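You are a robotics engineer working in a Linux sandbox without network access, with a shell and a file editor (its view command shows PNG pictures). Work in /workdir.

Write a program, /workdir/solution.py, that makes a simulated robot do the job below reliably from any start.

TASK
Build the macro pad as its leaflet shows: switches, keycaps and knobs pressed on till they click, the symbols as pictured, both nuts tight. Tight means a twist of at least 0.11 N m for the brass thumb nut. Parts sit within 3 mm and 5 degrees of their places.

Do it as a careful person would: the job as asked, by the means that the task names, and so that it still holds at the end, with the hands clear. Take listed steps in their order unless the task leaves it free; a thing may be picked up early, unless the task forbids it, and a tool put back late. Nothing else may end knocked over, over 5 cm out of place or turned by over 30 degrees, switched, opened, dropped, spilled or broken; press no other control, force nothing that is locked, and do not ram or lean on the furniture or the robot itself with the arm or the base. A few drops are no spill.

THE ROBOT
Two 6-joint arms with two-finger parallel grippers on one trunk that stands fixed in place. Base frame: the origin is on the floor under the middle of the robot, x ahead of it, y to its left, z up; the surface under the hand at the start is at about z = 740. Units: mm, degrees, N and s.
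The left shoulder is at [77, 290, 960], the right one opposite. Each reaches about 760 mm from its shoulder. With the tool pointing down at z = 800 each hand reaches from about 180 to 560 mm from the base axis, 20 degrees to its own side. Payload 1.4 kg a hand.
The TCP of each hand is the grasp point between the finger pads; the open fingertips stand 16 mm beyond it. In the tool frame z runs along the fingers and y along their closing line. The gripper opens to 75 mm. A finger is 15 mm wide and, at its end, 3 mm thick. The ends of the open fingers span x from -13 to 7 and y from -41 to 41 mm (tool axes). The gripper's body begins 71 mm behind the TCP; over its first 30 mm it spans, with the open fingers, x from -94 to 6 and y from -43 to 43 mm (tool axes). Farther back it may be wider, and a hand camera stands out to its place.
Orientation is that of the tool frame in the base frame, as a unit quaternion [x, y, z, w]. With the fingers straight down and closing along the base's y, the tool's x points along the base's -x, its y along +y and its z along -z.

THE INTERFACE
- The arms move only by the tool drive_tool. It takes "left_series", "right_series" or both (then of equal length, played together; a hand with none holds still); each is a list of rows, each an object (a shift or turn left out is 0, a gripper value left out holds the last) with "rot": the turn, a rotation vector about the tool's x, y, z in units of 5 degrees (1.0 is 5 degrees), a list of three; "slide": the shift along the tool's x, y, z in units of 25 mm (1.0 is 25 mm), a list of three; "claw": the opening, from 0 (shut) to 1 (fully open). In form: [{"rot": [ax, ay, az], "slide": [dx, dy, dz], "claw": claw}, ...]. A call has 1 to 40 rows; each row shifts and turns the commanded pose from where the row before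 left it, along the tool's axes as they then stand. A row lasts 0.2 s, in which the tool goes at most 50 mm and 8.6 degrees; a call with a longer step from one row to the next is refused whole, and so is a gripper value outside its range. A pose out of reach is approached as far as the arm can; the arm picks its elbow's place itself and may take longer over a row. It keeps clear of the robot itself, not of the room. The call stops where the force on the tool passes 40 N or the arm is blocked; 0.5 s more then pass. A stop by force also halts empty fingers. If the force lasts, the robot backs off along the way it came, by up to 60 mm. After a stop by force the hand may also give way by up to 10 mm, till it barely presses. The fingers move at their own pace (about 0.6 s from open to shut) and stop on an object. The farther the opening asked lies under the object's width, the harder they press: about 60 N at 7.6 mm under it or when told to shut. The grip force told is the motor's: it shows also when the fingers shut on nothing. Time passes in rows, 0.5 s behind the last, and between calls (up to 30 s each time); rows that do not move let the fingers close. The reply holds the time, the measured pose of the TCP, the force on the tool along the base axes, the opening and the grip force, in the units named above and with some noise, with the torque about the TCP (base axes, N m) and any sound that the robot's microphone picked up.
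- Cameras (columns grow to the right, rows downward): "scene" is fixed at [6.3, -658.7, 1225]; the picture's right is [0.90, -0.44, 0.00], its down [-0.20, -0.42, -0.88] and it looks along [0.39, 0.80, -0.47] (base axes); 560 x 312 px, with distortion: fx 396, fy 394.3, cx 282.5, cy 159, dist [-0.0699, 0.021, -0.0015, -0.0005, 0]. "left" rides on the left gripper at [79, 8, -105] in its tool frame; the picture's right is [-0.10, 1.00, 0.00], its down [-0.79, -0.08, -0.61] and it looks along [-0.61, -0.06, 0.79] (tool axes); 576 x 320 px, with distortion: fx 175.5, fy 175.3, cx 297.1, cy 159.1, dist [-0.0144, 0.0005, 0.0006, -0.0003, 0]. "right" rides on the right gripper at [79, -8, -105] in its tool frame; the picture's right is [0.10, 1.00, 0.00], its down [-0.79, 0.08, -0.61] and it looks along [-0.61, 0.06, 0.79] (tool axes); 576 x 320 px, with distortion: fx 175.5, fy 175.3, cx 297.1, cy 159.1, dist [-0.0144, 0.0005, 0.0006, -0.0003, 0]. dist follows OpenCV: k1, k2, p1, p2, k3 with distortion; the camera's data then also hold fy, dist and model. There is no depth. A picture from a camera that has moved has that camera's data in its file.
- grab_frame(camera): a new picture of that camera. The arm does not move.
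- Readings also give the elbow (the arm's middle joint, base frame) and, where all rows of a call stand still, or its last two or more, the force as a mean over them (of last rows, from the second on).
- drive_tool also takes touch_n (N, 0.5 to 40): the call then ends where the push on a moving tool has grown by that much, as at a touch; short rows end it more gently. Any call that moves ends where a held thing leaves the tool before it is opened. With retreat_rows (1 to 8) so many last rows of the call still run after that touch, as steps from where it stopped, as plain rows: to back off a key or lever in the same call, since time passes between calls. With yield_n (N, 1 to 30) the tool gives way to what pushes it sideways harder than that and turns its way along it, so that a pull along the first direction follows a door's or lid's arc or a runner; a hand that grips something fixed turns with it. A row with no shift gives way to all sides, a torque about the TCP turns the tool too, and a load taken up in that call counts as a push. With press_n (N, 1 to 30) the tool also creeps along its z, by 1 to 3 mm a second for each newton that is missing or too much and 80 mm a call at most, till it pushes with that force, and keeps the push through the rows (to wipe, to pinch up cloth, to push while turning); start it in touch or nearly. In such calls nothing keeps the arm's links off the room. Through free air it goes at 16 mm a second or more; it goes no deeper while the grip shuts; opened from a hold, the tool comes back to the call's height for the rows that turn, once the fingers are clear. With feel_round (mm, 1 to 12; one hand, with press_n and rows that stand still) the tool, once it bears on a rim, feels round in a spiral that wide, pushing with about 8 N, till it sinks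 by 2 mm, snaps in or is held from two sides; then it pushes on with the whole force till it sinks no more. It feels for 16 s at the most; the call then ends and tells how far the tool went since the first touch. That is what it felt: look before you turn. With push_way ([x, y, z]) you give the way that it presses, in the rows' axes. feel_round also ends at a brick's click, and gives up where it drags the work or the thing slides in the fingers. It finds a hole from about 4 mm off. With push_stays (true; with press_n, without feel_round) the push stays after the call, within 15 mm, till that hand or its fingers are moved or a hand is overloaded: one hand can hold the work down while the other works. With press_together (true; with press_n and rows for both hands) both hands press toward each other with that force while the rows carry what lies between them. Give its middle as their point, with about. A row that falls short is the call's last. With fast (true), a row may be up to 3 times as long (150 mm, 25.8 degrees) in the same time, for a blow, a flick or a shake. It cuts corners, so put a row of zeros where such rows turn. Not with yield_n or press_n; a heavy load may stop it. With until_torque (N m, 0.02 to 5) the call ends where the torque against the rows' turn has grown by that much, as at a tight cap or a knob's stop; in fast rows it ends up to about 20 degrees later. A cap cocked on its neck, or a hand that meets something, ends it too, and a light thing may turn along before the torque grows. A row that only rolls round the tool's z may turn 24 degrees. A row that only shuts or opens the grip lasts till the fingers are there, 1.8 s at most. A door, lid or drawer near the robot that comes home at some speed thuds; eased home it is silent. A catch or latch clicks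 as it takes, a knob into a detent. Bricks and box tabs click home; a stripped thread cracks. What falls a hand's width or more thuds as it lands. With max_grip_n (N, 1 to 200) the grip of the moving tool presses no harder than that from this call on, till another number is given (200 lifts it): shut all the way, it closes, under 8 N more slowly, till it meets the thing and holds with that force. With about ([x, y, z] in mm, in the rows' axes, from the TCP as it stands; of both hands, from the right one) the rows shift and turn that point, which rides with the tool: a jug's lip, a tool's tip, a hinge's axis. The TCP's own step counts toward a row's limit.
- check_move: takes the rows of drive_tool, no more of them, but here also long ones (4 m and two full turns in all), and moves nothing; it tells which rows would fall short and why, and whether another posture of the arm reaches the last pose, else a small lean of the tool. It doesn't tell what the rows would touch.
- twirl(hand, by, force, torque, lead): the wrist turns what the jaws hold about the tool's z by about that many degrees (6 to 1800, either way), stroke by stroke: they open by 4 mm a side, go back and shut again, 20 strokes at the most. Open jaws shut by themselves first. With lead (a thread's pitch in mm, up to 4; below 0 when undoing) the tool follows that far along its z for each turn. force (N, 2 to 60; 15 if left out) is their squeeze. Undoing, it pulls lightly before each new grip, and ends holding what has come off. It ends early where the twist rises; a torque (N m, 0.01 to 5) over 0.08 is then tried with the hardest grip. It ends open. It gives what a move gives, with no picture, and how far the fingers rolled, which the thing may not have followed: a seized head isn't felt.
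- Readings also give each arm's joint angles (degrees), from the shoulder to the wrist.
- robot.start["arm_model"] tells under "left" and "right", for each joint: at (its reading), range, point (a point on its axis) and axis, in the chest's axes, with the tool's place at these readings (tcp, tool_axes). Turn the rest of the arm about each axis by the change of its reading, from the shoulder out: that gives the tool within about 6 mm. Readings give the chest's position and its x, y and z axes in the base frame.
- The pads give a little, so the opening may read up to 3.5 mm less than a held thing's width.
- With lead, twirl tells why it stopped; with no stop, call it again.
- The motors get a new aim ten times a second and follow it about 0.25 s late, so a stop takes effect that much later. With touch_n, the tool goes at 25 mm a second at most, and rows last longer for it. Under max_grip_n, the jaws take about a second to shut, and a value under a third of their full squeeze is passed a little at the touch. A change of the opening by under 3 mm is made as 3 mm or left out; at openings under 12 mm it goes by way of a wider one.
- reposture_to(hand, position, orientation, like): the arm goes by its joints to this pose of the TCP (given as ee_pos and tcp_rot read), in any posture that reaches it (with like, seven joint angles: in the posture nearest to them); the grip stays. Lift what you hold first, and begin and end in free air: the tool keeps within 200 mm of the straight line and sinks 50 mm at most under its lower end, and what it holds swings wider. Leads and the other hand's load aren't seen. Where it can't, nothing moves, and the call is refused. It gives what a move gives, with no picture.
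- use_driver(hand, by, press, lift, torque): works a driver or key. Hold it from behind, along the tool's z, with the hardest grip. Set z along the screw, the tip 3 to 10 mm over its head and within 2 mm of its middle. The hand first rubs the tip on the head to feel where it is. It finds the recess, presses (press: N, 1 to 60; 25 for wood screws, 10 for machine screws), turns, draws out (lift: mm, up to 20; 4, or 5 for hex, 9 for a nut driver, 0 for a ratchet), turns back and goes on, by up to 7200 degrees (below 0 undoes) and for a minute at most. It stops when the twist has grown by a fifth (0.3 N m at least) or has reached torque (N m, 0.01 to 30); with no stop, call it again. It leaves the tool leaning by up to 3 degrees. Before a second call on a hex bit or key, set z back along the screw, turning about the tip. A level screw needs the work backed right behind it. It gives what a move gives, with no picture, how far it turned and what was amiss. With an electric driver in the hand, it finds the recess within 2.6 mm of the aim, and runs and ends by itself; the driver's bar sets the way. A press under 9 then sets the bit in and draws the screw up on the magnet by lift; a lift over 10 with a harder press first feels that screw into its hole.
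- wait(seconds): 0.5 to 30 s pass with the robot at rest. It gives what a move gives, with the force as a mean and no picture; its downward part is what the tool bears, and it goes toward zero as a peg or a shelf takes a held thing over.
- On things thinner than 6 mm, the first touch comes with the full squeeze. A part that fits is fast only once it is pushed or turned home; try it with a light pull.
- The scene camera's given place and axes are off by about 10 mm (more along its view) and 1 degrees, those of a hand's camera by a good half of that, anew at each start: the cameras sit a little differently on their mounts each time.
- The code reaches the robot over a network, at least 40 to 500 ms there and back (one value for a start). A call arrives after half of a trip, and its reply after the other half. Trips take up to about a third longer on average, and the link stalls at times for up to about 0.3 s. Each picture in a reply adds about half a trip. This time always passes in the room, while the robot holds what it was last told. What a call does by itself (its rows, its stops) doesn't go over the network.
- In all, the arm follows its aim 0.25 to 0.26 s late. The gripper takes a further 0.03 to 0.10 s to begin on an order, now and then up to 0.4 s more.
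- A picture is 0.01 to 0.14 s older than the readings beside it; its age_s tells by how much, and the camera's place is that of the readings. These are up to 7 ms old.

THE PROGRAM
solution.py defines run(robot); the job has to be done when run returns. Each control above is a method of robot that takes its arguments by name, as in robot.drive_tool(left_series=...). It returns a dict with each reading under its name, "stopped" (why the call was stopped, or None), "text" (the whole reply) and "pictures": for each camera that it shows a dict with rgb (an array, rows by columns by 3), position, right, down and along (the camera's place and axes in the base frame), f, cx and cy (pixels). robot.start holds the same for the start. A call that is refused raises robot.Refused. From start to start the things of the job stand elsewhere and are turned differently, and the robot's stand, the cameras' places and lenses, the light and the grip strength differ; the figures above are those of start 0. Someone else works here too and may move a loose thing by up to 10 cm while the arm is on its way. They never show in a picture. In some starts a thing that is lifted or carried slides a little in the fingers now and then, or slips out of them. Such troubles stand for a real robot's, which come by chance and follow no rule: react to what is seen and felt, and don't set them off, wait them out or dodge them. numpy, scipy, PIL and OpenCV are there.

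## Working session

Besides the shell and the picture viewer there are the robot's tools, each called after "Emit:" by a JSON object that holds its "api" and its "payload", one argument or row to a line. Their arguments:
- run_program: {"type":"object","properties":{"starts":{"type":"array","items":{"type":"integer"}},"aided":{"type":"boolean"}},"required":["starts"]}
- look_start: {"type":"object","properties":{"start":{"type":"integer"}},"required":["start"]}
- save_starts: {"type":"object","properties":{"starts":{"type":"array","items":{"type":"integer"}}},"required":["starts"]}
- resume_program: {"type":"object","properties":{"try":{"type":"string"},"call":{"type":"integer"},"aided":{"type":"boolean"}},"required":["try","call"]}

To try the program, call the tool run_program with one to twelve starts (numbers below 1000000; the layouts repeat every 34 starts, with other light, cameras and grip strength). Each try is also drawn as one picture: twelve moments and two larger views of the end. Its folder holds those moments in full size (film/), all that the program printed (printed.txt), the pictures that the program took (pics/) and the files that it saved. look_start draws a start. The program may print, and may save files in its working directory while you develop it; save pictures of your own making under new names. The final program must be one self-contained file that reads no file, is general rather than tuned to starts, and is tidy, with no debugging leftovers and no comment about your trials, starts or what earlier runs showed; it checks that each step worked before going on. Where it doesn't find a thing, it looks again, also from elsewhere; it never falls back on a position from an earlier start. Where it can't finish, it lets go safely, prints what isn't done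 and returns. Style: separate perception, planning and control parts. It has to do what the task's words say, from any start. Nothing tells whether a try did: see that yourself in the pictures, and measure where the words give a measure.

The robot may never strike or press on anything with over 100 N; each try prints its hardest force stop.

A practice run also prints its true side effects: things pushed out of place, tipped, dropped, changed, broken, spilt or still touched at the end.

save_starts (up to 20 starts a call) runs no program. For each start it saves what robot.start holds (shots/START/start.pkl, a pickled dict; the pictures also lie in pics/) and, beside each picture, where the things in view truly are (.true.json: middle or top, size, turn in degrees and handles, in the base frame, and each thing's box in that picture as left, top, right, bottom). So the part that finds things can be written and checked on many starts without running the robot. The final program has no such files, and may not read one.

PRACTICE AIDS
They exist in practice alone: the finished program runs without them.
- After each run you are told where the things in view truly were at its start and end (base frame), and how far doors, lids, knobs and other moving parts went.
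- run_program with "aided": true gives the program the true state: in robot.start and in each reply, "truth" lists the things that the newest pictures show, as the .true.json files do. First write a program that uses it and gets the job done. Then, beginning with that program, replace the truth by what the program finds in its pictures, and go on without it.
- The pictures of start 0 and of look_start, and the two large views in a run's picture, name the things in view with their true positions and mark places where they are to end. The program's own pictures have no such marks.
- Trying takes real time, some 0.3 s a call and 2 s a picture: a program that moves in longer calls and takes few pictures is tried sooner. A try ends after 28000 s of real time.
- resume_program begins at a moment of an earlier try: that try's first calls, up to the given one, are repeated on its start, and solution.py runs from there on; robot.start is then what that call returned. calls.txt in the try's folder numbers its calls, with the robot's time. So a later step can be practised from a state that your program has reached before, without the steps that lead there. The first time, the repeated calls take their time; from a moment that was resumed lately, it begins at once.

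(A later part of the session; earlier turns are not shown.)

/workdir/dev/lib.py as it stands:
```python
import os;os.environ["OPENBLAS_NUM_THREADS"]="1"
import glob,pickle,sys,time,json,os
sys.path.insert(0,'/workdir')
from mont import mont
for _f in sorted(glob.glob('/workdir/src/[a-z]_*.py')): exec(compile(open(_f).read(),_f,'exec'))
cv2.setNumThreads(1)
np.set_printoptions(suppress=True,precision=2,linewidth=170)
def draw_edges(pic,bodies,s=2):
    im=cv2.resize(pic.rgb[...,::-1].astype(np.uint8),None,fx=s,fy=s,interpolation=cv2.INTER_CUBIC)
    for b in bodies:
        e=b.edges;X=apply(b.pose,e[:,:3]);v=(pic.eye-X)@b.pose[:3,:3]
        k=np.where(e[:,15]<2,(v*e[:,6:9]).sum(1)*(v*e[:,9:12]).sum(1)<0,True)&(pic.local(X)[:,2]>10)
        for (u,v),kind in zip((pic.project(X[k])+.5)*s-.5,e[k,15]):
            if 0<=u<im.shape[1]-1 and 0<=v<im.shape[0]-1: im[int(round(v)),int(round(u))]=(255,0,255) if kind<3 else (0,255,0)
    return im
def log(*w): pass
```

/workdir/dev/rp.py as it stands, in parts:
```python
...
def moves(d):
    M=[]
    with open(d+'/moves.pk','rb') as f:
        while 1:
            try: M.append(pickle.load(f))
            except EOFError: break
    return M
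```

```bash
cd /workdir/dev; export OMP_NUM_THREADS=1 OPENBLAS_NUM_THREADS=1; cat > t2.py <<'E'
from rp import *
M=moves('/workdir/runs/054_start316')
for m in M:
    if 1392<=m['n']<=1428 and m['n']%2==0: print(m['n'],m['by'],np.degrees(m['q']).round(1),'lead',np.degrees(m['aims'][-1]-m['q']).round(1),round(m['z'],1),m['force'],m['stopped'])
E
python t2.py; awk '$1>=1392 && $1<=1440' ../runs/054_start316/log.txt | cut -c1-200 | head; python rp.py 54 316 t40 1394-1428; grep -h "pressed 0.*<sw" -A4 ../runs/04[1-9]*/log.txt ../runs/054*/log.txt | grep "pressed 0.*<sw\|seen" | sed -E 's/case.*//; s/#[0-9]*//' | awk '$2=="pressed"{if($4-$5<3.2){p=$0}else{p=""};if(p)printf "\n%s", p;next} p{printf "  => %s",$0;p=""}' | cut -c1-140
```

```text
1392 follow [-33.4   4.8 103.8  66.5  90.9 -12.9] lead [-0.5 -0.7  0.6  0.5  0.1 -0.6] 208.1 [ 2.9 -2.   1.9] None
1396 correct [48.7 67.9 40.3 67.8 87.6 92.3] lead [-0.4 -1.2  0.9  0.2 -0.4 -0.6] 42.0 [ 5.2 -6.  -0.8] None
1398 follow [48.6 69.8 40.8 66.4 87.5 92.2] lead [-0.2 -0.4  1.6 -0.8 -0.1 -0.5] 23.9 [ 2.8 -3.   0. ] None
1400 correct [48.6 69.6 39.5 67.7 87.7 92.1] lead [-0.4 -0.4  0.9  0.2 -0.2 -0.7] 30.9 [ 0.6 -2.3  0.8] None
1404 correct [48.3 70.2 38.4 68.6 87.7 92. ] lead [-0.3 -0.7  2.1 -1.1 -0.1 -0.7] 30.0 [-6.9  6.7  0.3] None
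1406 correct [48.3 70.2 38.4 68.  87.6 91.6] lead [-0.  -1.1  0.1  0.3 -0.4 -0.4] 29.8 [-4.8  4.9 -0.3] None
1408 correct [48.7 70.7 39.4 67.8 87.5 91.8] lead [-0.   0.1 -0.7  1.  -0.4  0.1] 22.0 [0.  0.8 0.5] None
1410 correct [48.5 70.4 37.4 68.7 87.4 92. ] lead [-0.1 -1.1  0.9  0.3 -0.4 -0.1] 32.6 [  7.4 -10.1  -0.7] None
1412 follow [48.6 70.  40.3 65.5 87.5 90.3] lead [-0.2 -1.5  1.5 -1.1 -0.4 -0.6] 21.6 [ 0.7 -0.7 -0.9] None
1414 correct [48.5 70.5 39.  65.9 87.7 89.9] lead [-0.1 -0.8  1.5 -0.6 -0.5 -0.4] 23.0 [ 6.  -6.1 -0.6] None
1416 correct [48.5 71.  38.5 66.9 87.4 89.8] lead [-0.1 -1.   1.5 -0.4 -0.4  0. ] 20.8 [-6.8  8.1  0.4] None
1418 correct [48.6 71.2 38.4 67.1 87.6 89.8] lead [-0.1 -0.3  1.6 -0.6 -0.2  0.1] 19.8 [-0.7  0.2  0.4] None
1420 correct [48.7 71.5 39.1 66.3 87.6 90.2] lead [-0.1  0.3  1.   0.  -0.1 -0.1] 17.1 [ 2.4 -0.4  4. ] None
1422 correct [48.7 71.  38.  67.4 87.5 90.2] lead [-0.2 -0.4  1.2 -0.5 -0.2 -0.3] 25.1 [-0.9  1.  -0.2] None
1424 correct [48.7 72.1 37.9 67.5 87.9 90.1] lead [ 0.1 -0.2  1.6 -0.9 -0.4 -0.4] 16.4 [-7.8 10.6  1.3] None
1426 correct [48.7 72.2 37.5 67.8 87.5 90. ] lead [-0.1 -1.   0.4  0.2 -0.5 -0.5] 16.7 [-3.6  4.6  0.3] None
1394 hover 361 346 349 0 [-96.7 -150.1 6.3]y41t0 [-96.3 -149.7 5.4]y41t0 #1394 <white [-98 -150 6] y45 t0>
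1428 TROUBLE the fingers do not get round the white keycap 
1435 inspect [-95.6 -151.7 6.3] 3 749 white keycap [-95.6 -152.0 6.6]y42t0 (#1431 #1433 #1435) <white [-96 -152 6] y41 t0>
1435 spots 
1435 plan fit white keycap [-95.6 -152.0 6.6]y42t0 (left y42 l10 o28 sq1 c4.1) 6.16 -90.0 
1437 locate 1 ((206 209) (11 11)) [1.2 -3.7 9.2][-1.8 -1.3 -0.4] 
1437 hover 263 252 272 0 [-95.7 -152.4 6.6]y40t0 [-94.3 -151.2 4.4]y41t0 #1437 <white [-96 -152 6] y41 t0>

265 pressed 0 2.67 0.00  <sw [14 55 26] y91 t0>   => 268 seen -4.34 0 <sw [14 55 23] y91 t0> 
322 pressed 0 2.87 0.00  <sw [14 36 25] y-89 t1>   => 325 seen -4.15 0 <sw [14 36 23] y-89 t0> 
284 pressed 0 3.53 0.48  <sw [21 80 25] y180 t1>   => 287 seen -3.26 0 <sw [21 80 23] y180 t0> 
444 pressed 0 1.91 0.07  <sw [21 21 26] y90 t2> 
458 pressed 0 2.10 0.80  <sw [20 21 26] y90 t2> 
480 pressed 0 1.87 0.12  <sw [20 21 26] y90 t2> 
510 pressed 0 1.68 0.18  <sw [20 21 27] y90 t2> 
533 pressed 0 2.09 0.80  <sw [20 21 27] y90 t2> 
550 pressed 0 1.96 0.82  <sw [20 20 26] y90 t1> 
564 pressed 0 1.98 0.26  <sw [20 20 26] y90 t2> 
625 pressed 0 3.07 0.43  <sw [20 21 25] y90 t1>   => 628 seen -3.93 0 <sw [20 21 23] y90 t0> 
793 pressed 0 2.89 0.93  <sw [20 1 26] y-90 t0> 
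837 pressed 0 3.25 0.22  <sw [20 1 25] y-90 t0>   => 840 seen -5.77 0 <sw [20 1 23] y-90 t0> 
232 pressed 0 3.23 0.46  <sw [20 80 25] y-92 t2>   => 235 seen -4.92 0 <sw [20 80 23] y-90 t0> 
647 pressed 0 3.13 0.00  <sw [19 42 25] y89 t1>   => 650 seen None 0 <sw [19 42 23] y89 t0> 
796 pressed 0 2.35 0.00  <sw [19 23 26] y-1 t1>   => 799 seen -5.00 0 <sw [19 42 22] y89 t0> 
313 pressed 0 3.10 0.00  <sw [19 63 25] y0 t0>   => 316 seen -4.67 0 <sw [19 63 23] y0 t0> 
362 pressed 0 2.50 0.00  <sw [19 44 25] y0 t0>   => 365 seen -4.83 0 <sw [19 63 22] y0 t0> 
415 pressed 0 2.08 0.00  <sw [19 25 26] y-91 t1> 
437 pressed 0 1.67 0.00  <sw [19 25 26] y-90 t1> 
226 pressed 0 1.76 1.13  <sw [16 83 27] y0 t0> 
534 pressed 0 2.18 0.00  <sw [16 45 26] y-1 t1>   => 537 seen -4.40 0 <sw [16 64 22] y1 t0> 
685 pressed 0 2.99 0.00  <sw [17 7 25] y-180 t0>   => 688 seen -4.95 0 <sw [17 7 23] y-180 t0> 
521 pressed 0 2.42 0.74  <sw [16 -9 26] y-90 t1> 
569 pressed 0 3.13 0.57  <sw [16 -9 25] y-179 t2>   => 572 seen -4.90 0 <sw [16 -9 23] y-179 t0> 
321 pressed 0 3.16 0.05  <sw [55 43 25] y-1 t2>   => 324 seen -3.88 0 <sw [55 62 22] y180 t0> 
432 pressed 0 2.24 1.14  <sw [24 1 26] y1 t3> 
448 pressed 0 2.22 0.31  <sw [24 1 26] y1 t2> 
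462 pressed 0 2.31 0.80  <sw [24 1 26] y1 t3> 
478 pressed 0 2.03 0.80  <sw [24 1 26] y1 t3> 
506 pressed 0 1.77 0.80  <sw [24 1 27] y1 t2> 
372 pressed 0 2.82 0.00  <sw [51 63 26] y176 t5>   => 376 seen -4.00 <sw [50 63 23] y175 t0> 
249 pressed 0 3.36 0.42  <sw [17 82 25] y0 t5>   => 253 seen -4.09 <sw [18 82 23] y0 t0> 
414 pressed 0 2.92 0.00  <sw [17 25 25] y-90 t0>   => 418 seen -4.01 <-> 
341 pressed 0 3.89 0.79  <sw [22 73 25] y92 t4>   => 345 seen -3.19 <sw [22 73 23] y92 t0> 
166 pressed 0 2.66 0.17  <sw [55 82 26] y-1 t5>   => 170 seen -4.78 <sw [55 82 23] y-1 t0> 
316 pressed 0 1.20 0.62  <sw [54 43 27] y-91 t6> 
612 pressed 0 2.99 0.00  <sw [28 5 26] y-90 t5>   => 616 seen -4.52 <sw [29 5 23] y-89 t0> 
389 pressed 0 4.54 1.60  <sw [21 26 24] y90 t1>   => 393 seen -4.05 <sw [21 26 23] y90 t0> 
348 pressed 0 3.80 0.83  <sw [20 45 24] y90 t1>   => 352 seen -4.24 <sw [20 45 23] y90 t0> 
268 pressed 0 2.96 0.15  <sw [21 81 25] y-90 t0>   => 272 seen -3.89 <sw [21 81 23] y-89 t0> 
364 pressed 0 3.89 0.80  <sw [21 42 25] y90 t4>   => 368 seen -3.24 <sw [21 43 23] y91 t0> 
422 pressed 0 2.37 0.00  <sw [21 24 26] y-180 t3>   => 426 seen -3.51 <sw [21 24 23] y-180 t0> 
210 pressed 0 2.99 0.11  <sw [32 81 25] y89 t0>   => 214 seen -3.34 <sw [32 82 23] y90 t0> 
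518 pressed 0 3.56 1.05  <sw [31 5 25] y179 t0>   => 522 seen -2.94 <sw [31 5 23] y179 t0> 
334 pressed 0 3.50 0.65  <sw [20 43 25] y89 t4>   => 338 seen -2.85 <sw [19 43 23] y89 t0> 
395 pressed 0 3.10 0.00  <sw [19 24 25] y179 t1>   => 399 seen -4.27 <sw [19 24 23] y179 t0> 
209 pressed 0 3.13 0.01  <sw [35 83 25] y90 t0>   => 213 seen -4.00 <sw [35 83 23] y90 t0> 
354 pressed 0 3.61 2.40  <sw [19 23 26] y178 t16> 
376 pressed 0 3.20 1.38  <sw [18 23 27] y179 t17>   => 384 seen None <sw [20 23 25] y179 t26> 
346 pressed 0 4.65 1.48  <sw [28 44 24] y89 t1>   => 350 seen -5.20 <sw [28 44 23] y89 t0> 
398 pressed 0 3.27 1.58  <sw [55 25 25] y180 t1>   => 402 seen -4.43 <sw [55 25 23] y180 t0> 
347 pressed 0 4.20 1.10  <sw [31 24 24] y-89 t1>   => 351 seen -4.20 <sw [31 24 23] y-89 t0> 
350 pressed 0 1.86 0.20  <sw [19 47 27] y-2 t9>   => 358 seen None <sw [20 47 25] y-2 t24> 
500 pressed 0 3.84 1.21  <sw [18 29 25] y-92 t6>   => 504 seen -4.28 <sw [19 29 23] y-91 t0> 
283 pressed 0 3.81 0.89  <sw [25 61 25] y-1 t3>   => 287 seen -3.40 <sw [24 61 23] y-1 t0> 
337 pressed 0 4.19 1.12  <sw [24 42 24] y89 t4>   => 341 seen -3.94 <sw [24 42 23] y90 t0> 
434 pressed 0 2.37 0.35  <sw [23 4 26] y-90 t0>   => 438 seen -4.49 <sw [23 4 23] y-90 t0> 
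```

View /workdir/v/a.png

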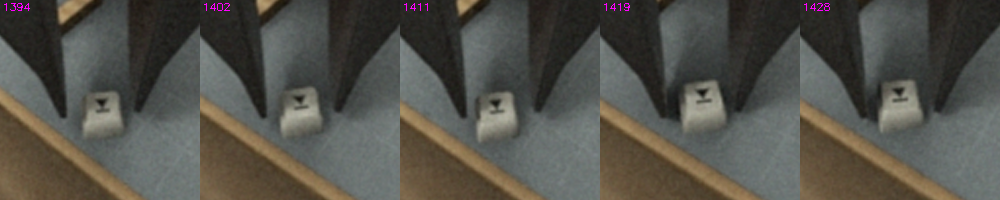

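```bash
cd /workdir; ls; wc -l src/*; cat solution.py | head -40; ls dev
```

```text
__pycache__
dev
mont.py
pics
runs
shots
solution.py
src
start0
tr.py
up.py
v
   193 src/a_geometry.py
   173 src/b_models.py
   351 src/c_tracking.py
   294 src/d_parts.py
   104 src/e_estimation.py
   170 src/f_survey.py
   427 src/g_planning.py
   277 src/h_arm.py
   130 src/i_cell.py
   208 src/j_scout.py
   317 src/k_skills.py
   194 src/l_large.py
   258 src/m_job.py
  3096 total
import sys;sys.path.insert(0,'/workdir/dev')
from dbg import *
def prep(S,job,L):
    if S in (311,312):
        ax=Fitting.axes;off={'red':8,'green':11,'white':-9,'yellow':6.5,'blue':-14}
        Fitting.axes=lambda s:rot_z(off.get(s.kind.name.split()[0],0)*(job.failures==0))@ax(s)
def run(robot): play(robot,None,prep,limit=2200)
007_start0.pkl
007_start0_q.pkl
007_start3.pkl
__pycache__
bd.py
build.py
bv.py
cal.py
cams.pkl
cams2.pkl
clut.py
cm.py
data.py
dbg.py
det.py
dry.py
dry2.py
ds.pkl
ds.py
e2.py
e3.py
e4.py
e5.py
e50.py
e6.py
e7.py
e8.py
e9.py
ed.py
ex.py
ex2.py
ex3.py
exp0.py
f1.pkl
f1.py
f2.py
f3.py
f4.py
far.py
far2.py
fg.py
gm.py
hb.py
hb2.py
hb3.py
hs.py
hs2.py
id.py
id2.py
id3.py
id4.py
ins.py
kin0.py
kn.py
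kn2.py
lf.py
lib.py
lint.py
m1.py
m2.py
m3.py
mp.py
mt.py
mv.py
mv2.py
nu.py
nu2.py
off.py
old_geometry.py
parts0.py
pb.py
pb2.py
pk.py
pk2.py
plan.py
plot.py
pr.sh
q.py
r1.py
rc.py
rc2.py
reach.py
rec.py
rec2.py
rec3.py
roam.py
rp.py
s1.py
s2.pkl
s2.py
sm.sh
st.py
stub.py
sy.py
t1.py
t2.py
t3.py
t_drop.py
tl.py
top.py
vis0.py
vo.py
vw.py
yawstat.py
yawstat2.py
```

```bash
cd /workdir; cat src/f_survey.py
```

```text
# =============================================================================
# Perception: what lies on the table
# =============================================================================
class TopView:
    """A grid over the table on which pictures are laid, to find spots that differ from all round them."""
    CELL = 2.5

    def __init__(self, ground):
        x, y = np.arange(-280, 360, self.CELL), np.arange(-500, 501, self.CELL)
        xy = np.stack(np.meshgrid(x, y, indexing="ij"), -1)
        self.points = np.dstack([xy, ground(xy) + 7])
        self.on_board = (np.abs(xy) < BOARD).all(-1)
        self.by_board = ~self.on_board & (np.abs(xy) < BOARD + 70).all(-1)
        self.grain = np.where((np.abs(xy) < MAT - 8).all(-1)[..., None], (0.25, 0.1, 0.16), (0.45, 0.13, 0.22))
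        self.weight, self.contrast, self.foreign = np.zeros((3, *xy.shape[:2]))

    def _visible(self, picture, uv, solids):
        own = picture.hidden.copy()
        for T, half in solids:
            for piece in pieces(T, half):
                if picture.local(piece)[:, 2].min() > 10:
                    picture.hide(piece)
        visible, picture.hidden = picture.shows(uv), own
        return visible

    def add(self, picture, solids):
        """Lays in one picture; what the known solids cover in it is left out."""
        uv, ray = picture.project(self.points), picture.eye - self.points
        far = np.linalg.norm(ray, axis=-1)
        valid = (picture.local(self.points)[..., 2] > 50) & (far < 480) & (ray[..., 2] > 0.42 * far)
        valid &= self._visible(picture, uv, solids)
        red, green, blue = np.moveaxis(np.log(picture.sample(np.clip(uv, -9, 999)) + 12), -1, 0)
        colours = np.dstack([(red + green + blue) / 3, red - green - 0.45 * (red - blue), red - blue])
        usual = np.zeros(valid.shape, bool)
        for area in (self.on_board, self.by_board):
            if (valid & area).sum() > 200:
                odd = (colours - np.median(colours[valid & area], 0)) / (0.9, 0.13, 0.2)
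                usual |= (np.linalg.norm(odd, axis=-1) < 1) & (self.on_board | (area is self.by_board))
        contrast, sides = np.full(valid.shape, 3.0), np.zeros(valid.shape)
        for way in np.array([(1, 0), (-1, 0), (0, 1), (0, -1)]):
            gap = np.max([np.where(np.roll(valid, k * way, (0, 1)), np.linalg.norm(
                (colours - np.roll(colours, k * way, (0, 1))) / self.grain, axis=-1), -1) for k in (9, 14)], 0)
            contrast, sides = np.minimum(contrast, np.where(gap < 0, 3, gap)), sides + (gap >= 0)
        weight = valid * (sides >= 3) * (300 / far) ** 2 * ray[..., 2] / far
        self.weight += weight
        self.contrast += weight * contrast
        self.foreign += weight * ~usual

    def spots(self, least=0.6):
        """The places that stand out, the clearest first; wide areas that are neither mat nor wood are left out."""
        def disc(radius):
            return cv2.getStructuringElement(cv2.MORPH_ELLIPSE, (2 * round(radius / self.CELL) + 1,) * 2)

        foreign = ((self.foreign >= 0.5 * self.weight) & ~self.on_board).astype(np.uint8)
        foreign = cv2.erode(cv2.morphologyEx(foreign, cv2.MORPH_CLOSE, disc(5)), disc(28))
        score = cv2.GaussianBlur(self.contrast, (0, 0), 1.6) / (cv2.GaussianBlur(self.weight, (0, 0), 1.6) + 0.3)
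        excluded = cv2.dilate(foreign & (self.weight > 0), disc(45)) > 0
        peaks = (score == cv2.dilate(score, disc(9))) & (score > least) & ~excluded
        order = np.argsort(-score[peaks])
        return list(zip(score[peaks][order], self.points[peaks][order]))


def pieces(T, half, longest=45.0):
    """The corners of a box, cut into pieces short enough for the lens to keep their edges straight."""
    cuts = [np.linspace(-size, size, int(size / longest) + 2) for size in half]
    return [apply(T, corners((cuts[0][i], cuts[1][j], cuts[2][k]), (cuts[0][i + 1], cuts[1][j + 1], cuts[2][k + 1])))
            for i, j, k in np.ndindex(*[len(cut) - 1 for cut in cuts])]


def find_slab(pictures, level, evidence, template, middle, yaws, reach):
    """Finds a large flat thing. `evidence` turns a picture's colours at this level into numbers, and `template`
    tells what they should be at points in the thing's own frame. Returns the pose that suits them best."""
    cell, size = 4.0, 85
    steps = np.arange(-size - round(reach / cell), size + round(reach / cell) + 1) * cell
    points = np.dstack([*np.meshgrid(middle[0] + steps, middle[1] + steps, indexing="ij"),
                        np.full((len(steps),) * 2, level)])
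    total = np.zeros(points.shape[:2], np.float32)
    for picture in pictures:
        uv = picture.project(points)
        valid = picture.shows(uv) & (picture.local(points)[..., 2] > 50)
        if valid.any():
            total[valid] += evidence(picture, picture.sample(np.clip(uv, -9, 999))[valid])
    local = np.dstack(np.meshgrid(*[np.arange(-size, size + 1) * cell] * 2, indexing="ij"))
    scores = np.array([cv2.matchTemplate(total, template(local @ rot_z(yaw)[:2, :2]).astype(np.float32), cv2.TM_CCORR)
                       for yaw in yaws])
    best, i, j = np.unravel_index(scores.argmax(), scores.shape)
    return pose(rot_z(yaws[best]), points[i + size, j + size])


def inside(points, half, middle=(0, 0)):
    return (np.abs(points[..., :2] - middle) < half).all(-1)


def find_board(pictures, table_z):
    """The board's pose in the base frame, roughly: a cool mat on warm wood, with the orange frame on it."""
    def warmth(_, colours):
        value = np.log((colours[:, 0] + 6) / (colours[:, 2] + 6))
        return np.clip(value - np.quantile(value, 0.7), -0.45, 0.8) + 0.2

    def template(points):
        return (inside(points, BOARD + 36) - 2.0 * inside(points, MAT)) + 3 * inside(points, PLATE, (FRAME_X, 0))

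    T = find_slab(pictures, table_z + 8 - TABLE_Z, warmth, template, (440, 0), np.arange(-20, 21, 2.0), 220)
    return raised(T, -8)


def find_frame(pictures, last):
    """The wooden frame's pose from its colour, near the last one and at its height."""
    def orange(picture, colours):
        return np.clip(shades(colours, mat_colour(picture))[:, 0], 0.3, 0.6) - 0.35

    def template(points):
        return 2.0 * inside(points, PLATE) - inside(points, PLATE + 14) - 2 * inside(points, WINDOW, (0, WINDOW_Y))

    yaws = yaw_of(last) + np.arange(-180, 180, 3.0)
    top = find_slab(pictures, last[2, 3] + FRAME_HEIGHT, orange, template, last[:2, 3], yaws, 160)
    return raised(top, -FRAME_HEIGHT)


def find_case(pictures, last):
    """The bare case's pose from its darkness, near the last one."""
    def dark(picture, colours):
        return np.clip(-shades(colours, mat_colour(picture))[:, 2], 0.1, 0.5) - 0.2

    def template(points):
        return 2.0 * inside(points, PLATE) - inside(points, PLATE + 14)

    yaws = yaw_of(last) + np.arange(-60, 61, 2.0)
    return raised(find_slab(pictures, last[2, 3] - 6, dark, template, last[:2, 3], yaws, 120), 6)


def match_body(pictures, body, guesses, doubt, screens):
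    """Fits a large thing to the pictures, from each guess on. Returns the best share of its edges found, and its pose."""
    def fit(T, views, scale, reach):
        axes = np.kron(np.eye(2), T[:3, :3])
        body.pose, body.covariance, found, seen = T, scale ** 2 * axes @ doubt @ axes.T, 0, 10
        for picture in views:
            eye = picture.pose
            body.covariance = EdgeFit(picture, spread(0.3, 0.1), [body], screens).run(reach).block(body) * 2
            picture.pose, found, seen = eye, found + body.found, seen + body.seen
        return found / seen, body.pose

    rough = [fit(T, [picture], 1, 20) for T in guesses for picture in pictures]
    rough = sorted(rough, key=lambda entry: -entry[0])[:5]
    return max((fit(T, 2 * pictures, 0.3, 6) for _, T in rough), key=lambda entry: entry[0], default=(0, guesses[0]))


def find_leaflet(pictures):
    """The leaflet's foot and yaw, from the edges where its pale paper meets the warm wood."""
    width = LEAFLET[0]
    border = np.array([(0, y, 0, 0, 0, -1) for y in np.linspace(10 - width, width - 10, 24)]
                      + [(0, side * width, z, 0, side, 0) for side in (-1, 1) for z in np.linspace(10, 90, 9)])
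    grid = np.array(np.meshgrid(range(-9, 10), range(-9, 10), np.arange(-5, 6) * 0.35)).reshape(3, -1).T
    best = np.array([BOARD[0] + 110, 0, 0])
    for step in (9, 2):
        trials = best + step * grid
        axes = Rotation.from_euler("ZY", np.c_[trials[:, 2], 0 * trials[:, 2] + LEAFLET_LEAN], degrees=True).as_matrix()
        feet = np.c_[trials[:, :2], 0 * trials[:, 2] + TABLE_Z][:, None]
        inner, outer = ((border[:, :3] + side * (1 + step) * border[:, 3:]) @ axes.transpose(0, 2, 1) + feet
                        for side in (-1, 1))
        score = np.zeros(len(trials))
        for picture in pictures:
            warmth = cv2.GaussianBlur(np.log((picture.rgb[..., 0] + 6) / (picture.rgb[..., 2] + 6)), (0, 0), 1)
            a, b = picture.project(inner), picture.project(outer)
            change = picture.sample(np.clip(b, -9, 999), warmth) - picture.sample(np.clip(a, -9, 999), warmth)
            score += (np.clip(change, -0.1, 0.3) * picture.shows(a) * picture.shows(b)).sum(1)
        best = trials[score.argmax()]
    return best[:2], best[2]
```

```bash
cd /workdir; cat src/j_scout.py src/k_skills.py
```

```text
# =============================================================================
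# Control: looking for things
# =============================================================================
class Scout:
    """Moves the cameras about to find the board, the leaflet and the parts."""
    TABLE_HEIGHT = 740.0
    SURVEY = np.array([(x, side * y, 0.0) for side in (1, -1)
                       for x, row in ((0, (70, 200, 330)), (-150, (330, 200, 70)), (140, (70, 200, 330))) for y in row])
    FAR, CLOSE = (250, 280, 220), (153, 168, 188, 212, 240)
    STEEP = 0.55                          # a flatter line of sight shows mostly a part's unlit sides
    LEAST_MERIT = 70.0

    def __init__(self, cell, whim):
        self.cell, self.whim = cell, whim
        self.pictures, self.visited = [], []

    def get_bearings(self, data):
        """Finds the board in pictures from all cameras, then lets each hand learn where it truly is."""
        cell, pictures = self.cell, {name: Picture(entry) for name, entry in data.items()}
        for arm in cell.arms:
            picture = pictures[arm.hand]
            arm.model.fit_mount(picture, arm.opening)
            cell.mask(arm, picture)
            picture.pose = picture.reported
        board = find_board(pictures.values(), self.TABLE_HEIGHT)
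        for arm in cell.arms:
            arm.model.begin(board)
            cell.locate(arm, pictures[arm.hand], least=0.75)
        for arm in cell.arms:
            cell.use(arm)
            located = []
            for i in range(7):
                place = (FRAME_X, arm.side * (70 + 40 * (i % 3)), 160 - 60 * min(sum(located), 1) + 5 * i)
                arm.travel(arm.within_reach(pose(tool_down(-30 * arm.side * (i % 3), 20), place)), WIDEST)
                picture = cell.snap(arm)
                arm.model.fit_mount(picture, arm.opening)
                cell.mask(arm, picture)
                located.append(any(cell.locate(arm, picture, widen, 0.7) for widen in (0, 4, 9)))
                if sum(located) >= 3 and arm.model.mount_fits >= 3:
                    break
            else:
                raise Trouble(f"the {arm.hand} camera does not find the board or its own fingers")
        cell.leaflet.stand(*find_leaflet(self.views([(BOARD[0] + 40, y, 0) for y in (-150, -20, 150)], (300, 330))))

    def view(self, point, distances, others=()):
        """A new picture of the point, or None where no camera gets there."""
        cell = self.cell
        arm, tool = best_view(cell.arms, cell.solids(), np.array(point, float), distances, others, self.whim)
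        if arm is None:
            return None
        cell.use(arm)
        arm.travel(tool, LOOK_OPENING)
        self.pictures.append(cell.look(arm))
        return self.pictures[-1]

    def views(self, points, distances):
        return [picture for picture in (self.view(point, distances) for point in points) if picture]

    def close_views(self, point):
        """Those of the pictures at hand that show the point well, each from another side."""
        views, screens = [], self.cell.fixtures()
        for picture in sorted(self.pictures, key=lambda picture: np.linalg.norm(picture.eye - point)):
            ray = picture.eye - point
            good = np.linalg.norm(ray) < 180 and unit(ray)[2] > self.STEEP and picture.local(point)[2] > 80
            if (good and picture.shows(picture.project(point + corners([-12] * 3, [12] * 3))[None]).all()
                    and not behind(picture.eye, point[None] - 3 * UP, screens)[0]
                    and all(unit(ray) @ unit(view.eye - point) < 0.93 for view in views)):
                views.append(picture)
        return views[:3]

    def inspect(self, xy, kinds=KINDS, reach=9.0):
        """Looks closely at a spot, and lists the part that lies there if it is a new one."""
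        cell = self.cell
        point = np.r_[xy[:2], cell.floor(xy) + 8]
        views = self.close_views(point)
        while len(views) < 3:
            picture = self.view(point, self.CLOSE, views)
            if picture is None:
                break
            views.append(picture)
        if not views:
            return
        for picture in views:
            picture.shade = 1.0 if unit(picture.eye - point)[2] > self.STEEP else 0.5
        found = recognise(views, kinds, xy, reach, cell.floor)
        if np.linalg.norm((found[0][2][:3, 3] - point)[:2]) > 0.7 * reach:
            found = max(found, recognise(views, kinds, found[0][2][:3, 3], 7.0, cell.floor), key=lambda f: f[0][0])
        guesses = [(merit, kind, raised(T, max(0, resting(kind, T[:3, :3], T[:3, 3], cell.floor)[2, 3] - T[2, 3])))
                   for merit, kind, T in found if merit > self.LEAST_MERIT]
        log("inspect", xy, len(views), guesses and guesses[0][0], guesses and guesses[0][1].name, guesses[0][2] if guesses else pose(p=point), views)
        if guesses:
            merit, _, T = guesses[0]
            rivals = [part for part in cell.parts if np.linalg.norm(T[:3, 3] - part.pose[:3, 3]) < 11]
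            if all(merit > 1.2 * part.guesses[0][0] for part in rivals):
                cell.parts = [part for part in cell.parts if part not in rivals]
                self.enter(Part(guesses), views)

    def enter(self, part, views):
        """Lists a new part and makes out which way it faces. Where there are then too many of its kind, the most
        doubtful one is taken for a lacking kind, or for nothing."""
        cell = self.cell
        cell.parts.append(part)
        for picture in views:
            part.vote(picture)
        while not part.legible and len(views) < 7 and (picture := self.view(part.pose[:3, 3], self.CLOSE, views)):
            views.append(picture)
            part.vote(picture)
        if cell.count(part.kind) > part.kind.count:
            ways = [(other, [guess for guess in other.guesses if guess[1] in self.lacking()])
                    for other in cell.loose(part.kind)]
            other, guesses = min(ways, key=lambda way: way[0].guesses[0][0] - sum(guess[0] for guess in way[1][:1]))
            cell.forget(other)
            log("surplus", other, guesses and guesses[0][1].name)
            if guesses:
                self.enter(Part(guesses), self.close_views(other.pose[:3, 3]))

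    def height_in(self, seat):
        """How high a part stands in its seat, or None if no picture from any side shows it there."""
        views = []
        while len(views) < 3 and (picture := self.view(seat.at(seat.home)[:3, 3], self.CLOSE, views)):
            views.append(picture)
            if self.cell.case.lost:
                raise Missing("the case is not where it was")
            if (height := seen_height(views, seat)) is not None:
                return height
        return None

    def lacking(self):
        """The kinds of which fewer parts are known than the kit has."""
        return [kind for kind in KINDS if self.cell.count(kind) < kind.count]

    def spots(self, least):
        """The places that stand out in the pictures at hand and are neither explained nor inspected."""
        cell, view = self.cell, TopView(ground)
        known = [(T, half + 1.5) for T, half in cell.fixtures()[1:] + [part.solid()[:2] for part in cell.parts]]
        for picture in self.pictures:
            view.add(picture, known + [cell.leaflet.sheet])
        return [(score, point) for score, point in view.spots(least) if distance(point, cell.leaflet.solid) > 0]

    def inspect_spots(self, least):
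        """Inspects the spots one after the other, the clear ones first, till no part is lacking."""
        for _ in range(3):
            spots, count = self.spots(least) if self.lacking() else [], len(self.cell.parts)
            log("spots", spots)
            while spots and self.lacking():
                last = self.visited[-1] if self.visited else np.zeros(3)
                _, point = spots.pop(np.argmin([np.linalg.norm(point - last) + 4000 * max(0.9 - score, 0)
                                                for score, point in spots]))
                taken = self.visited + [part.pose[:3, 3] for part in self.cell.parts]
                if all(np.linalg.norm((point - other)[:2]) > 8 for other in taken):
                    self.visited.append(point)
                    self.inspect(point)
            if len(self.cell.parts) == count:
                break

    def search_slabs(self):
        """Looks for lacking parts on top of the case and the frame."""
        cell = self.cell
        for body in [cell.case] + [cell.frame] * (not cell.framed):
            for y in np.linspace(-120, 120, 9):
                points = apply(body.pose, [(x, y + along, 0) for x in (-16, 0, 16) for along in (-8, 8)])
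                picture = self.lacking() and self.view(points.mean(0) + 14 * UP, self.CLOSE)
                for point in points if picture else []:
                    merit, _, T = recognise([picture], self.lacking() or KINDS, point, 10, cell.floor)[0]
                    if merit > 100 and all(np.linalg.norm(T[:3, 3] - part.pose[:3, 3]) > 11 for part in cell.parts):
                        self.inspect(T[:3, 3])

    def sweep(self, points):
        """Looks afresh at the table round these points, if a part is lacking."""
        if self.lacking():
            self.pictures, self.visited = [], []
            self.views(points, self.FAR)
            self.inspect_spots(0.6)

    def search(self, near=None):
        """Looks for the parts that are lacking: first round a point, then everywhere and ever more closely."""
        points = self.SURVEY
        if near is not None:
            self.pictures = []
            self.inspect(near, self.lacking() or KINDS, 14.0)
            points = points[np.sort(np.linalg.norm(points - near, axis=1).argsort()[:5])]
        self.sweep(points)
        self.sweep(self.SURVEY + (-20, 25, 0))
        self.search_slabs()
        self.inspect_spots(0.4)

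    def find_again(self, body):
        """Finds the case or the frame after it has been moved. The loose frame may lie aslant on other things."""
        cell, last = self.cell, body.pose
        pictures = self.views([last[:3, 3] * (1, 1, 0) + (0, y, 0) for y in (-90, 0, 90)], (300, 330))
        if body is cell.frame:
            levels = (0, RAIL_HEIGHT, CASE_HEIGHT, CASE_HEIGHT + STUD_HEIGHT)
            guesses = [find_frame(pictures, raised(last, level - last[2, 3])) for level in levels]
            doubt, screens = spread((8, 8, 4), (1.5, 10, 4)), cell.case.solids()
        else:
            guesses = [(find_frame if cell.framed else find_case)(pictures, last)]
            doubt, screens = planar(9, 5), [] if cell.framed else cell.frame.solids()
        share, T = match_body(pictures, body, [last] + guesses, doubt, screens)
        log("found again", share, T, pictures)
        body.lost = share < 0.35
        body.pose, body.covariance = last if body.lost else T, 0.05 * doubt
        if not body.lost and np.linalg.norm(difference(last, T) * (1, 1, 1, 130, 130, 130)) < 1.5:
            body.least *= 0.7
        cell.follow_case()
        if body.lost:
            raise Trouble("the case or the frame is not to be found")


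# =============================================================================
# Control: taking, putting down and fitting
# =============================================================================
class Handling:
    """The moves of one hand with one thing."""
    GRIP_N = 35.0

    def __init__(self, cell, arm):
        self.cell, self.arm = cell, arm
        cell.use(arm)

    def look(self):
        picture = self.cell.look(self.arm)
        picture.shade = 0.5
        return picture

    def align(self, goal, across, along, point=(0, 0, 10), rounds=3, see=None):
        """Corrects and looks in turn, till the hand is seen at the pose that `goal()` gives."""
        for _ in range(rounds):
            self.arm.settle(goal(), across, along, point, 8)
            picture = self.look()
            if see:
                see(picture)
            if self.arm.settle(goal(), 1.25 * across, 1.25 * along, point, 0):
                break
        return picture

    def follow_part(self, picture, part, slack):
        """Refines the pose of a part that lies about. Returns what it explains of the picture."""
        moves, limits = freedoms(part.kind, part.pose, False, (slack, slack, 0.02), 3.0)
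        if tilt_of(part.pose) % 180 > 10:
            moves, limits = np.vstack([moves[:3], np.r_[0, 0, 0, np.radians(2.5) * UP]]), np.r_[limits[:3], 1.0]
        gain, part.pose = fit_part([Patch(picture, part.pose[:3, 3])], part.kind, part.pose, moves, limits)
        return gain

    def confirm(self, picture, part):
        """Makes sure that the part still lies as it did."""
        _, _, rival = recognise([picture], [part.kind], part.pose[:3, 3], 7.5, self.cell.floor)[0]
        tries = []
        for start in (part.pose, shifted(part.pose, (rival[:3, 3] - part.pose[:3, 3]) * (1, 1, 0))):
            part.pose = start
            tries.append((self.follow_part(picture, part, 3.0), part.pose))
        gain, part.pose = tries[int(tries[1][0] > 1.25 * tries[0][0] + 30)]
        patch = Patch(picture, part.pose[:3, 3], 22)
        own, other = (patch.explain(part.kind, T)[0] for T in (part.pose, rival))
        log("hover", gain, own, other, 0, part.pose, rival, picture)
        if gain < 40 or other > 1.25 * own + 30:
            raise Missing(f"the {part.kind.name} is not where it was")
        if part.vote(picture):
            raise Trouble(f"the {part.kind.name} faces another way than it seemed to")

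    def take(self, part, grip):
        arm, kind = self.arm, part.kind
        level = inverse(part.pose) @ grip.tool
        arm.travel(raised(grip.tool, HOVER), grip.opening)
        part.lost = True
        self.confirm(self.look(), part)
        part.guesses = [(np.inf, kind, part.pose)]
        arm.settle(raised(part.pose @ level, HOVER), 2.0, 4.0, tries=4)
        for height, across, along in ((10, 0.9, 2.0), (0, 0.8, 0.6)):
            arm.slide(raised(part.pose @ level, height + 1), 4)
            picture = self.align(lambda: raised(part.pose @ level, height), across, along, rounds=2,
                                 see=lambda picture: self.follow_part(picture, part, 1.5))
            if part.vote(picture):
                raise Trouble(f"the {kind.name} faces another way than it seemed to")
        miss = arm.error(part.pose @ level)
        if np.abs(miss[:3]).max() > 3.5:
            raise Trouble(f"the fingers do not get round the {kind.name}")
        arm.fingers(0, 2, max_grip_n=self.GRIP_N)
        hold = inverse(arm.tool) @ part.pose
        hold[1, 3] = 0
        if grip.square:
            hold[:3, :3] = squared(kind, hold[:3, :3])
        width = np.ptp(apply(hold, kind.points)[:, 1])
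        log("closed", arm.opening, width, miss, hold[:3, 3], "wanted", grip.hold[:3, 3])
        if not width - (3.5 if grip.square else 6) < arm.opening < width + 1.5:
            arm.fingers(grip.opening, 2)
            raise Trouble(f"the {kind.name} does not lie well in the fingers")
        arm.held, arm.hold = part, hold
        arm.rise(HOVER)
        self.see_held(self.look())

    def see_held(self, picture, reach=4.0, level=False):
        """Refines the held part's pose in the hand: shifts it across the line of sight, or on the level, and
        lets a keycap, with its sloping sides, roll between the pads. Returns how far it was shifted."""
        arm, kind = self.arm, self.arm.held.kind
        tool = picture.pose @ inverse(arm.model.mount)
        T, across = tool @ arm.hold, tool[:3, 1]
        way = unit(np.cross(across, UP if level else T[:3, 3] - picture.eye))
        roll = unit(np.cross(across, T[:3, 2])) * (kind.family == "keycap" and tilt_of(T) < 15)
        patch = Patch(picture, T[:3, 3], 19)
        steps = np.linspace(-reach, reach, 2 * int(reach / 0.8) + 1)
        best = max(steps, key=lambda step: patch.explain(kind, shifted(T, step * way))[0] - step ** 2)
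        moves = np.array([np.r_[0.4 * way, 0, 0, 0], np.r_[0.4 * across, 0, 0, 0], np.r_[0, 0, 0, 0.04 * roll]])
        gain, seen = fit_part([patch], kind, shifted(T, best * way), moves, np.array([4.0, 1.2, 0.7]), 6)
        change = difference(T, seen) * (gain > 60)
        hold = inverse(tool) @ nudged(T, np.r_[(change[:3] @ way) * way, change[3:]])
        sides = apply(hold, kind.points)[:, 1]
        arm.hold = shifted(hold, (0, -(sides.min() + sides.max()) / 2, 0))
        log("   held", gain, change[:3] @ way, np.degrees(change[3:] @ roll), np.degrees(np.arcsin(arm.hold[1, 2])))
        return abs(change[:3] @ way)

    def let_go(self, opening, lift=HOVER):
        self.arm.fingers(opening, 3)
        self.arm.held = None
        self.arm.rise(lift)

    def put_down(self, part, tool, opening):
        """Sets the held part down where it is with the tool in this pose."""
        arm, kind = self.arm, part.kind
        spot = (tool @ arm.hold)[:3, 3]

        def goal(height):
            T = resting(kind, tool[:3, :3] @ arm.hold[:3, :3], spot, self.cell.floor) @ inverse(arm.hold)
            return raised(T, height + max(0, self.cell.floor(spot) + 0.7 - apply(T, hand_points(0)[0])[:, 2].min()))

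        arm.travel(goal(HOVER))
        self.see_held(self.look())
        arm.slide(goal(5), 5)
        self.align(lambda: goal(4), 2.5, 1.5, rounds=1)
        arm.slide(goal(0.5), 1.5)
        arm.settle(goal(0), 4.0, 0.6, tries=5)
        T = arm.tool @ arm.hold
        log("put", T, arm.error(goal(0)))
        part.lost = not part.upright or tilt_of(T) > 10
        level = exp_rot(np.cross(T[:3, 2], UP)) @ T[:3, :3]
        part.pose = T if part.lost else resting(kind, level, T[:3, 3], self.cell.floor)
        self.let_go(opening + 4)

    def put_frame_back(self):
        """Lays the held frame on its rails."""
        arm, frame = self.arm, self.cell.frame
        arm.travel(arm.within_reach(raised(FRAME_HOME, HOVER) @ inverse(arm.hold)))
        arm.slide(raised(FRAME_HOME, 2) @ inverse(arm.hold), 3)
        arm.settle(FRAME_HOME @ inverse(arm.hold), 4.0, 1.5, tries=5)
        frame.pose, frame.covariance, frame.lost = FRAME_HOME, planar(3, 1.5), True
        self.let_go(arm.opening + 10)

    def push(self, force, point):
        """Leans on a point of the hand from above with this force, and eases off."""
        arm = self.arm
        rest, load = arm.rest, arm.load(-force * UP, apply(arm.tool, point))
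        arm.play([rest + share * load for share in (0.25, 0.5, 0.75, 1, 1, 1, 1, 0.6, 0.2)])


class CaseWork(Handling):
    """Moves that rely on where the case is."""

    def look(self):
        picture = super().look()
        if self.cell.case.lost:
            raise Missing("the case is not where it was")
        return picture


class Pecking(CaseWork):
    """Finds a narrow opening by touching down again and again, each time a little elsewhere."""
    SEARCH = [(0, 0)] * 4 + [0.42 * np.sqrt(i) * np.array([np.cos(2.4 * i), np.sin(2.4 * i)]) for i in range(2, 19)]

    def __init__(self, cell, arm):
        super().__init__(cell, arm)
        self.trim, self.pecks, self.clicks = np.zeros(6), 0, arm.clicks

    @property
    def clicked(self):
        return self.arm.clicks > self.clicks

    def peck(self, goal, point, depth=5.0):
        """One touch at the pose that `goal()` gives. Returns the picture after it and the miss of the point."""
        arm = self.arm
        arm.peck(goal(), self.trim, max(5.0, 3 - arm.error(goal(), point)[2]), depth)
        self.cell.doubt_case(0.3)
        picture = self.look()
        miss = arm.error(goal())
        miss[:3] = (arm.error(goal(), point)[:3] - np.cross(miss[3:], arm.tool[:3, :3] @ point)) * (1, 1, 0)
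        self.trim += np.clip(miss, -4, 4) * max(0.35, 1 / (1 + 0.7 * self.pecks))
        self.pecks += 1
        return picture, -arm.error(goal(), point)[:3]


class Fitting(Pecking):
    """Brings a held part into its seat."""

    def __init__(self, cell, arm, seat, yaw, lean):
        super().__init__(cell, arm)
        self.part, self.seat, self.kind, self.yaw, self.lean = arm.held, seat, seat.kind, yaw, lean

    @property
    def foot(self):
        return apply(self.arm.hold, (0, 0, -self.kind.height / 2))

    def axes(self):
        """The tool's axes that hold the part upright, or as nearly so as the arm reaches."""
        arm, R = self.arm, self.cell.case.pose[:3, :3] @ tool_down(self.yaw, self.lean)
        trials = np.array([exp_rot(share * np.cross(R @ arm.hold[:3, 2], UP)) @ R for share in (1, 0.7, 0.4, 0)])
        margins = arm.margin(tool_poses(trials, self.seat.at(self.seat.mouth + 6)[:3, 3], arm.hold[:3, 3]))
        return trials[np.minimum(margins, 8).argmax()]

    def goal(self, height, aside=(0, 0)):
        """The tool's pose with the part this far from the seat's mouth."""
        middle = self.seat.at(self.seat.mouth + height)[:3, 3] + self.cell.case.pose[:3, :2] @ aside
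        return tool_poses(self.axes(), middle, self.arm.hold[:3, 3])

    def flat_spot(self):
        """The nearest free place on the top round the seat: its height and its offset from the seat's mouth."""
        cell, seat = self.cell, self.seat
        height = FRAME_HEIGHT * cell.framed - seat.mouth
        asides = np.array([(x, y) for x in (-24, -21, -18, -15, 0, 15, 18, 21, 24) for y in range(-24, 25, 6)], float)
        asides = asides[np.abs(asides[:, 1] + seat.y) < PLATE[1] - 4]
        places = asides + (0, seat.y)
        rise = [part.solid() for part in cell.parts if part.seat]
        rise += [(*box(cell.case.pose, (-3.5, y - 3.5, 0), (3.5, y + 3.5, SHAFT_HEIGHT)), 3.5)
                 for y in STUDS_Y + SHAFTS_Y]
        points = apply(cell.case.pose, np.c_[places, np.full(len(places), 8.0)])
        room = np.min([distance(points, solid) for solid in rise], axis=0) - self.kind.width / 2
        room[inside(places, WINDOW + (4, 8), (0, WINDOW_Y))] = -9
        tools = np.array([self.goal(height, aside) for aside in asides])
        room = np.minimum(room, clearance(tools, self.arm.opening + 1, rise) + 1)
        cost = 3 * np.maximum(3 - room, 0) + np.maximum(np.abs(asides[:, 0]) - 20, 0) / 2
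        cost += np.linalg.norm(asides, axis=1) / 10 + reach_cost(self.arm, tools, 12, 20)
        return height, asides[cost.argmin()]

    def hop(self, aside=(0, 0)):
        """Goes over the things on the case to just above the seat, or above a place beside it."""
        arm = self.arm
        if (rise := arm.error(self.goal(16, aside), self.foot)[2]) > 6:
            arm.rise(rise)
        arm.slide(self.goal(16, aside), 4)
        arm.slide(self.goal(9, aside), 4)

    def gauge(self):
        """Sets the part down on a flat spot. That tells how far it stands out of the fingers, and the picture
        then tells where it lies between them."""
        arm, (height, aside) = self.arm, self.flat_spot()
        self.hop(aside)
        self.align(lambda: self.goal(9, aside), 1.5, 2.5, self.foot, 1)
        arm.slide(self.goal(height + 6, aside), 4)
        for touch in range(5):
            picture, miss = self.peck(lambda: self.goal(height, aside), self.foot, 7.0 if touch % 2 else 5.5)
            sight = unit((arm.model.mount[:3, 3] - arm.hold[:3, 3]) * (1, 0, 1)) @ arm.tool[:3, :3].T
            shift = np.clip(-miss[2] * sight / max(sight[2], 0.2), -3, (3, 3, 4))
            arm.hold = shifted(arm.hold, shift @ arm.tool[:3, :3])
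            self.see_held(picture, 3.2, True)
            log("gauge", aside, miss, arm.force[2], arm.hold[:3, 3], picture)
            if touch and abs(miss[2]) < 0.45:
                break
        self.hop()

    def press_in(self):
        """Presses the part down with the fingers that hold it. Tells whether it has gone in for good."""
        for force in self.seat.forces:
            if not self.clicked:
                self.push(force, self.foot)
        picture = self.look()
        depth = self.arm.error(self.goal(0), self.foot)[2]
        slip = self.see_held(picture, 3.2, True)
        enough = {"switch": 1.6, "nut": 2.2}.get(self.kind.family, self.seat.mouth - self.seat.home - 0.7)
        log("pressed", self.clicked, depth, slip, picture)
        return self.clicked or depth - slip > enough

    def enter(self):
        arm = self.arm
        arm.travel(arm.within_reach(self.goal(16)))
        self.see_held(self.look())
        self.gauge()
        stretch = rot_z(self.yaw)[:2, :2] * (1 + max(self.lean, 0) / 40, 1)
        for count, aside in enumerate(np.array(self.SEARCH) @ stretch.T, 1):
            _, miss = self.peck(lambda: self.goal(0, aside), self.foot)
            log("peck", np.array(aside), miss, arm.force[2], self.clicked, _)
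            sunk, astray = miss[2] < -self.seat.sunk, np.linalg.norm(miss[:2]) > 6
            if self.clicked or sunk and not astray and self.press_in():
                return
            if astray and (sunk or count % 3 == 0):
                self.trim, self.pecks = np.zeros(6), 0
                self.hop()
            elif sunk or count == 10:
                self.gauge()
        raise Trouble(f"the {self.kind.name} does not go in")

    def fit(self):
        """Takes the part into its seat and lets go. A nut is left standing on its thread."""
        self.enter()
        self.part.seat, self.part.lost, self.part.presses = self.seat, False, 0
        self.cell.update_case()
        self.let_go(self.kind.width + (8 if abs(wrap(self.yaw, 180)) > 45 else 3.5))
        self.part.fast = self.clicked and self.kind is not NUT


class Pressing(Pecking):
    """Presses a part home with the shut fingers."""
    FORCES = (16, 24, 32)

    def press(self, seat, height, yaw, lean):
        """The part's underside is at this height. Tells whether it has clicked."""
        arm, case, tip = self.arm, self.cell.case, fingertip(lean)

        def goal(above=0.0):
            top = apply(case.pose, (0, seat.y, max(height, seat.home + 0.8) + seat.kind.height + above))
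            return tool_poses(tool_down(yaw, lean), top, tip)

        arm.travel(arm.within_reach(goal(HOVER)))
        arm.fingers(0, 1, max_grip_n=15)
        arm.slide(goal(9), 4)
        self.align(lambda: goal(8), 1.5, 2.5, tip, 1)
        for force in self.FORCES:
            for _ in range(6):
                _, miss = self.peck(goal, tip, 3.0)
                log("top", force, miss)
                if np.linalg.norm(miss[:2]) < 1.6:
                    self.push(force, tip)
                    break
            if self.clicked:
                break
        arm.rise(HOVER)
        return self.clicked
```

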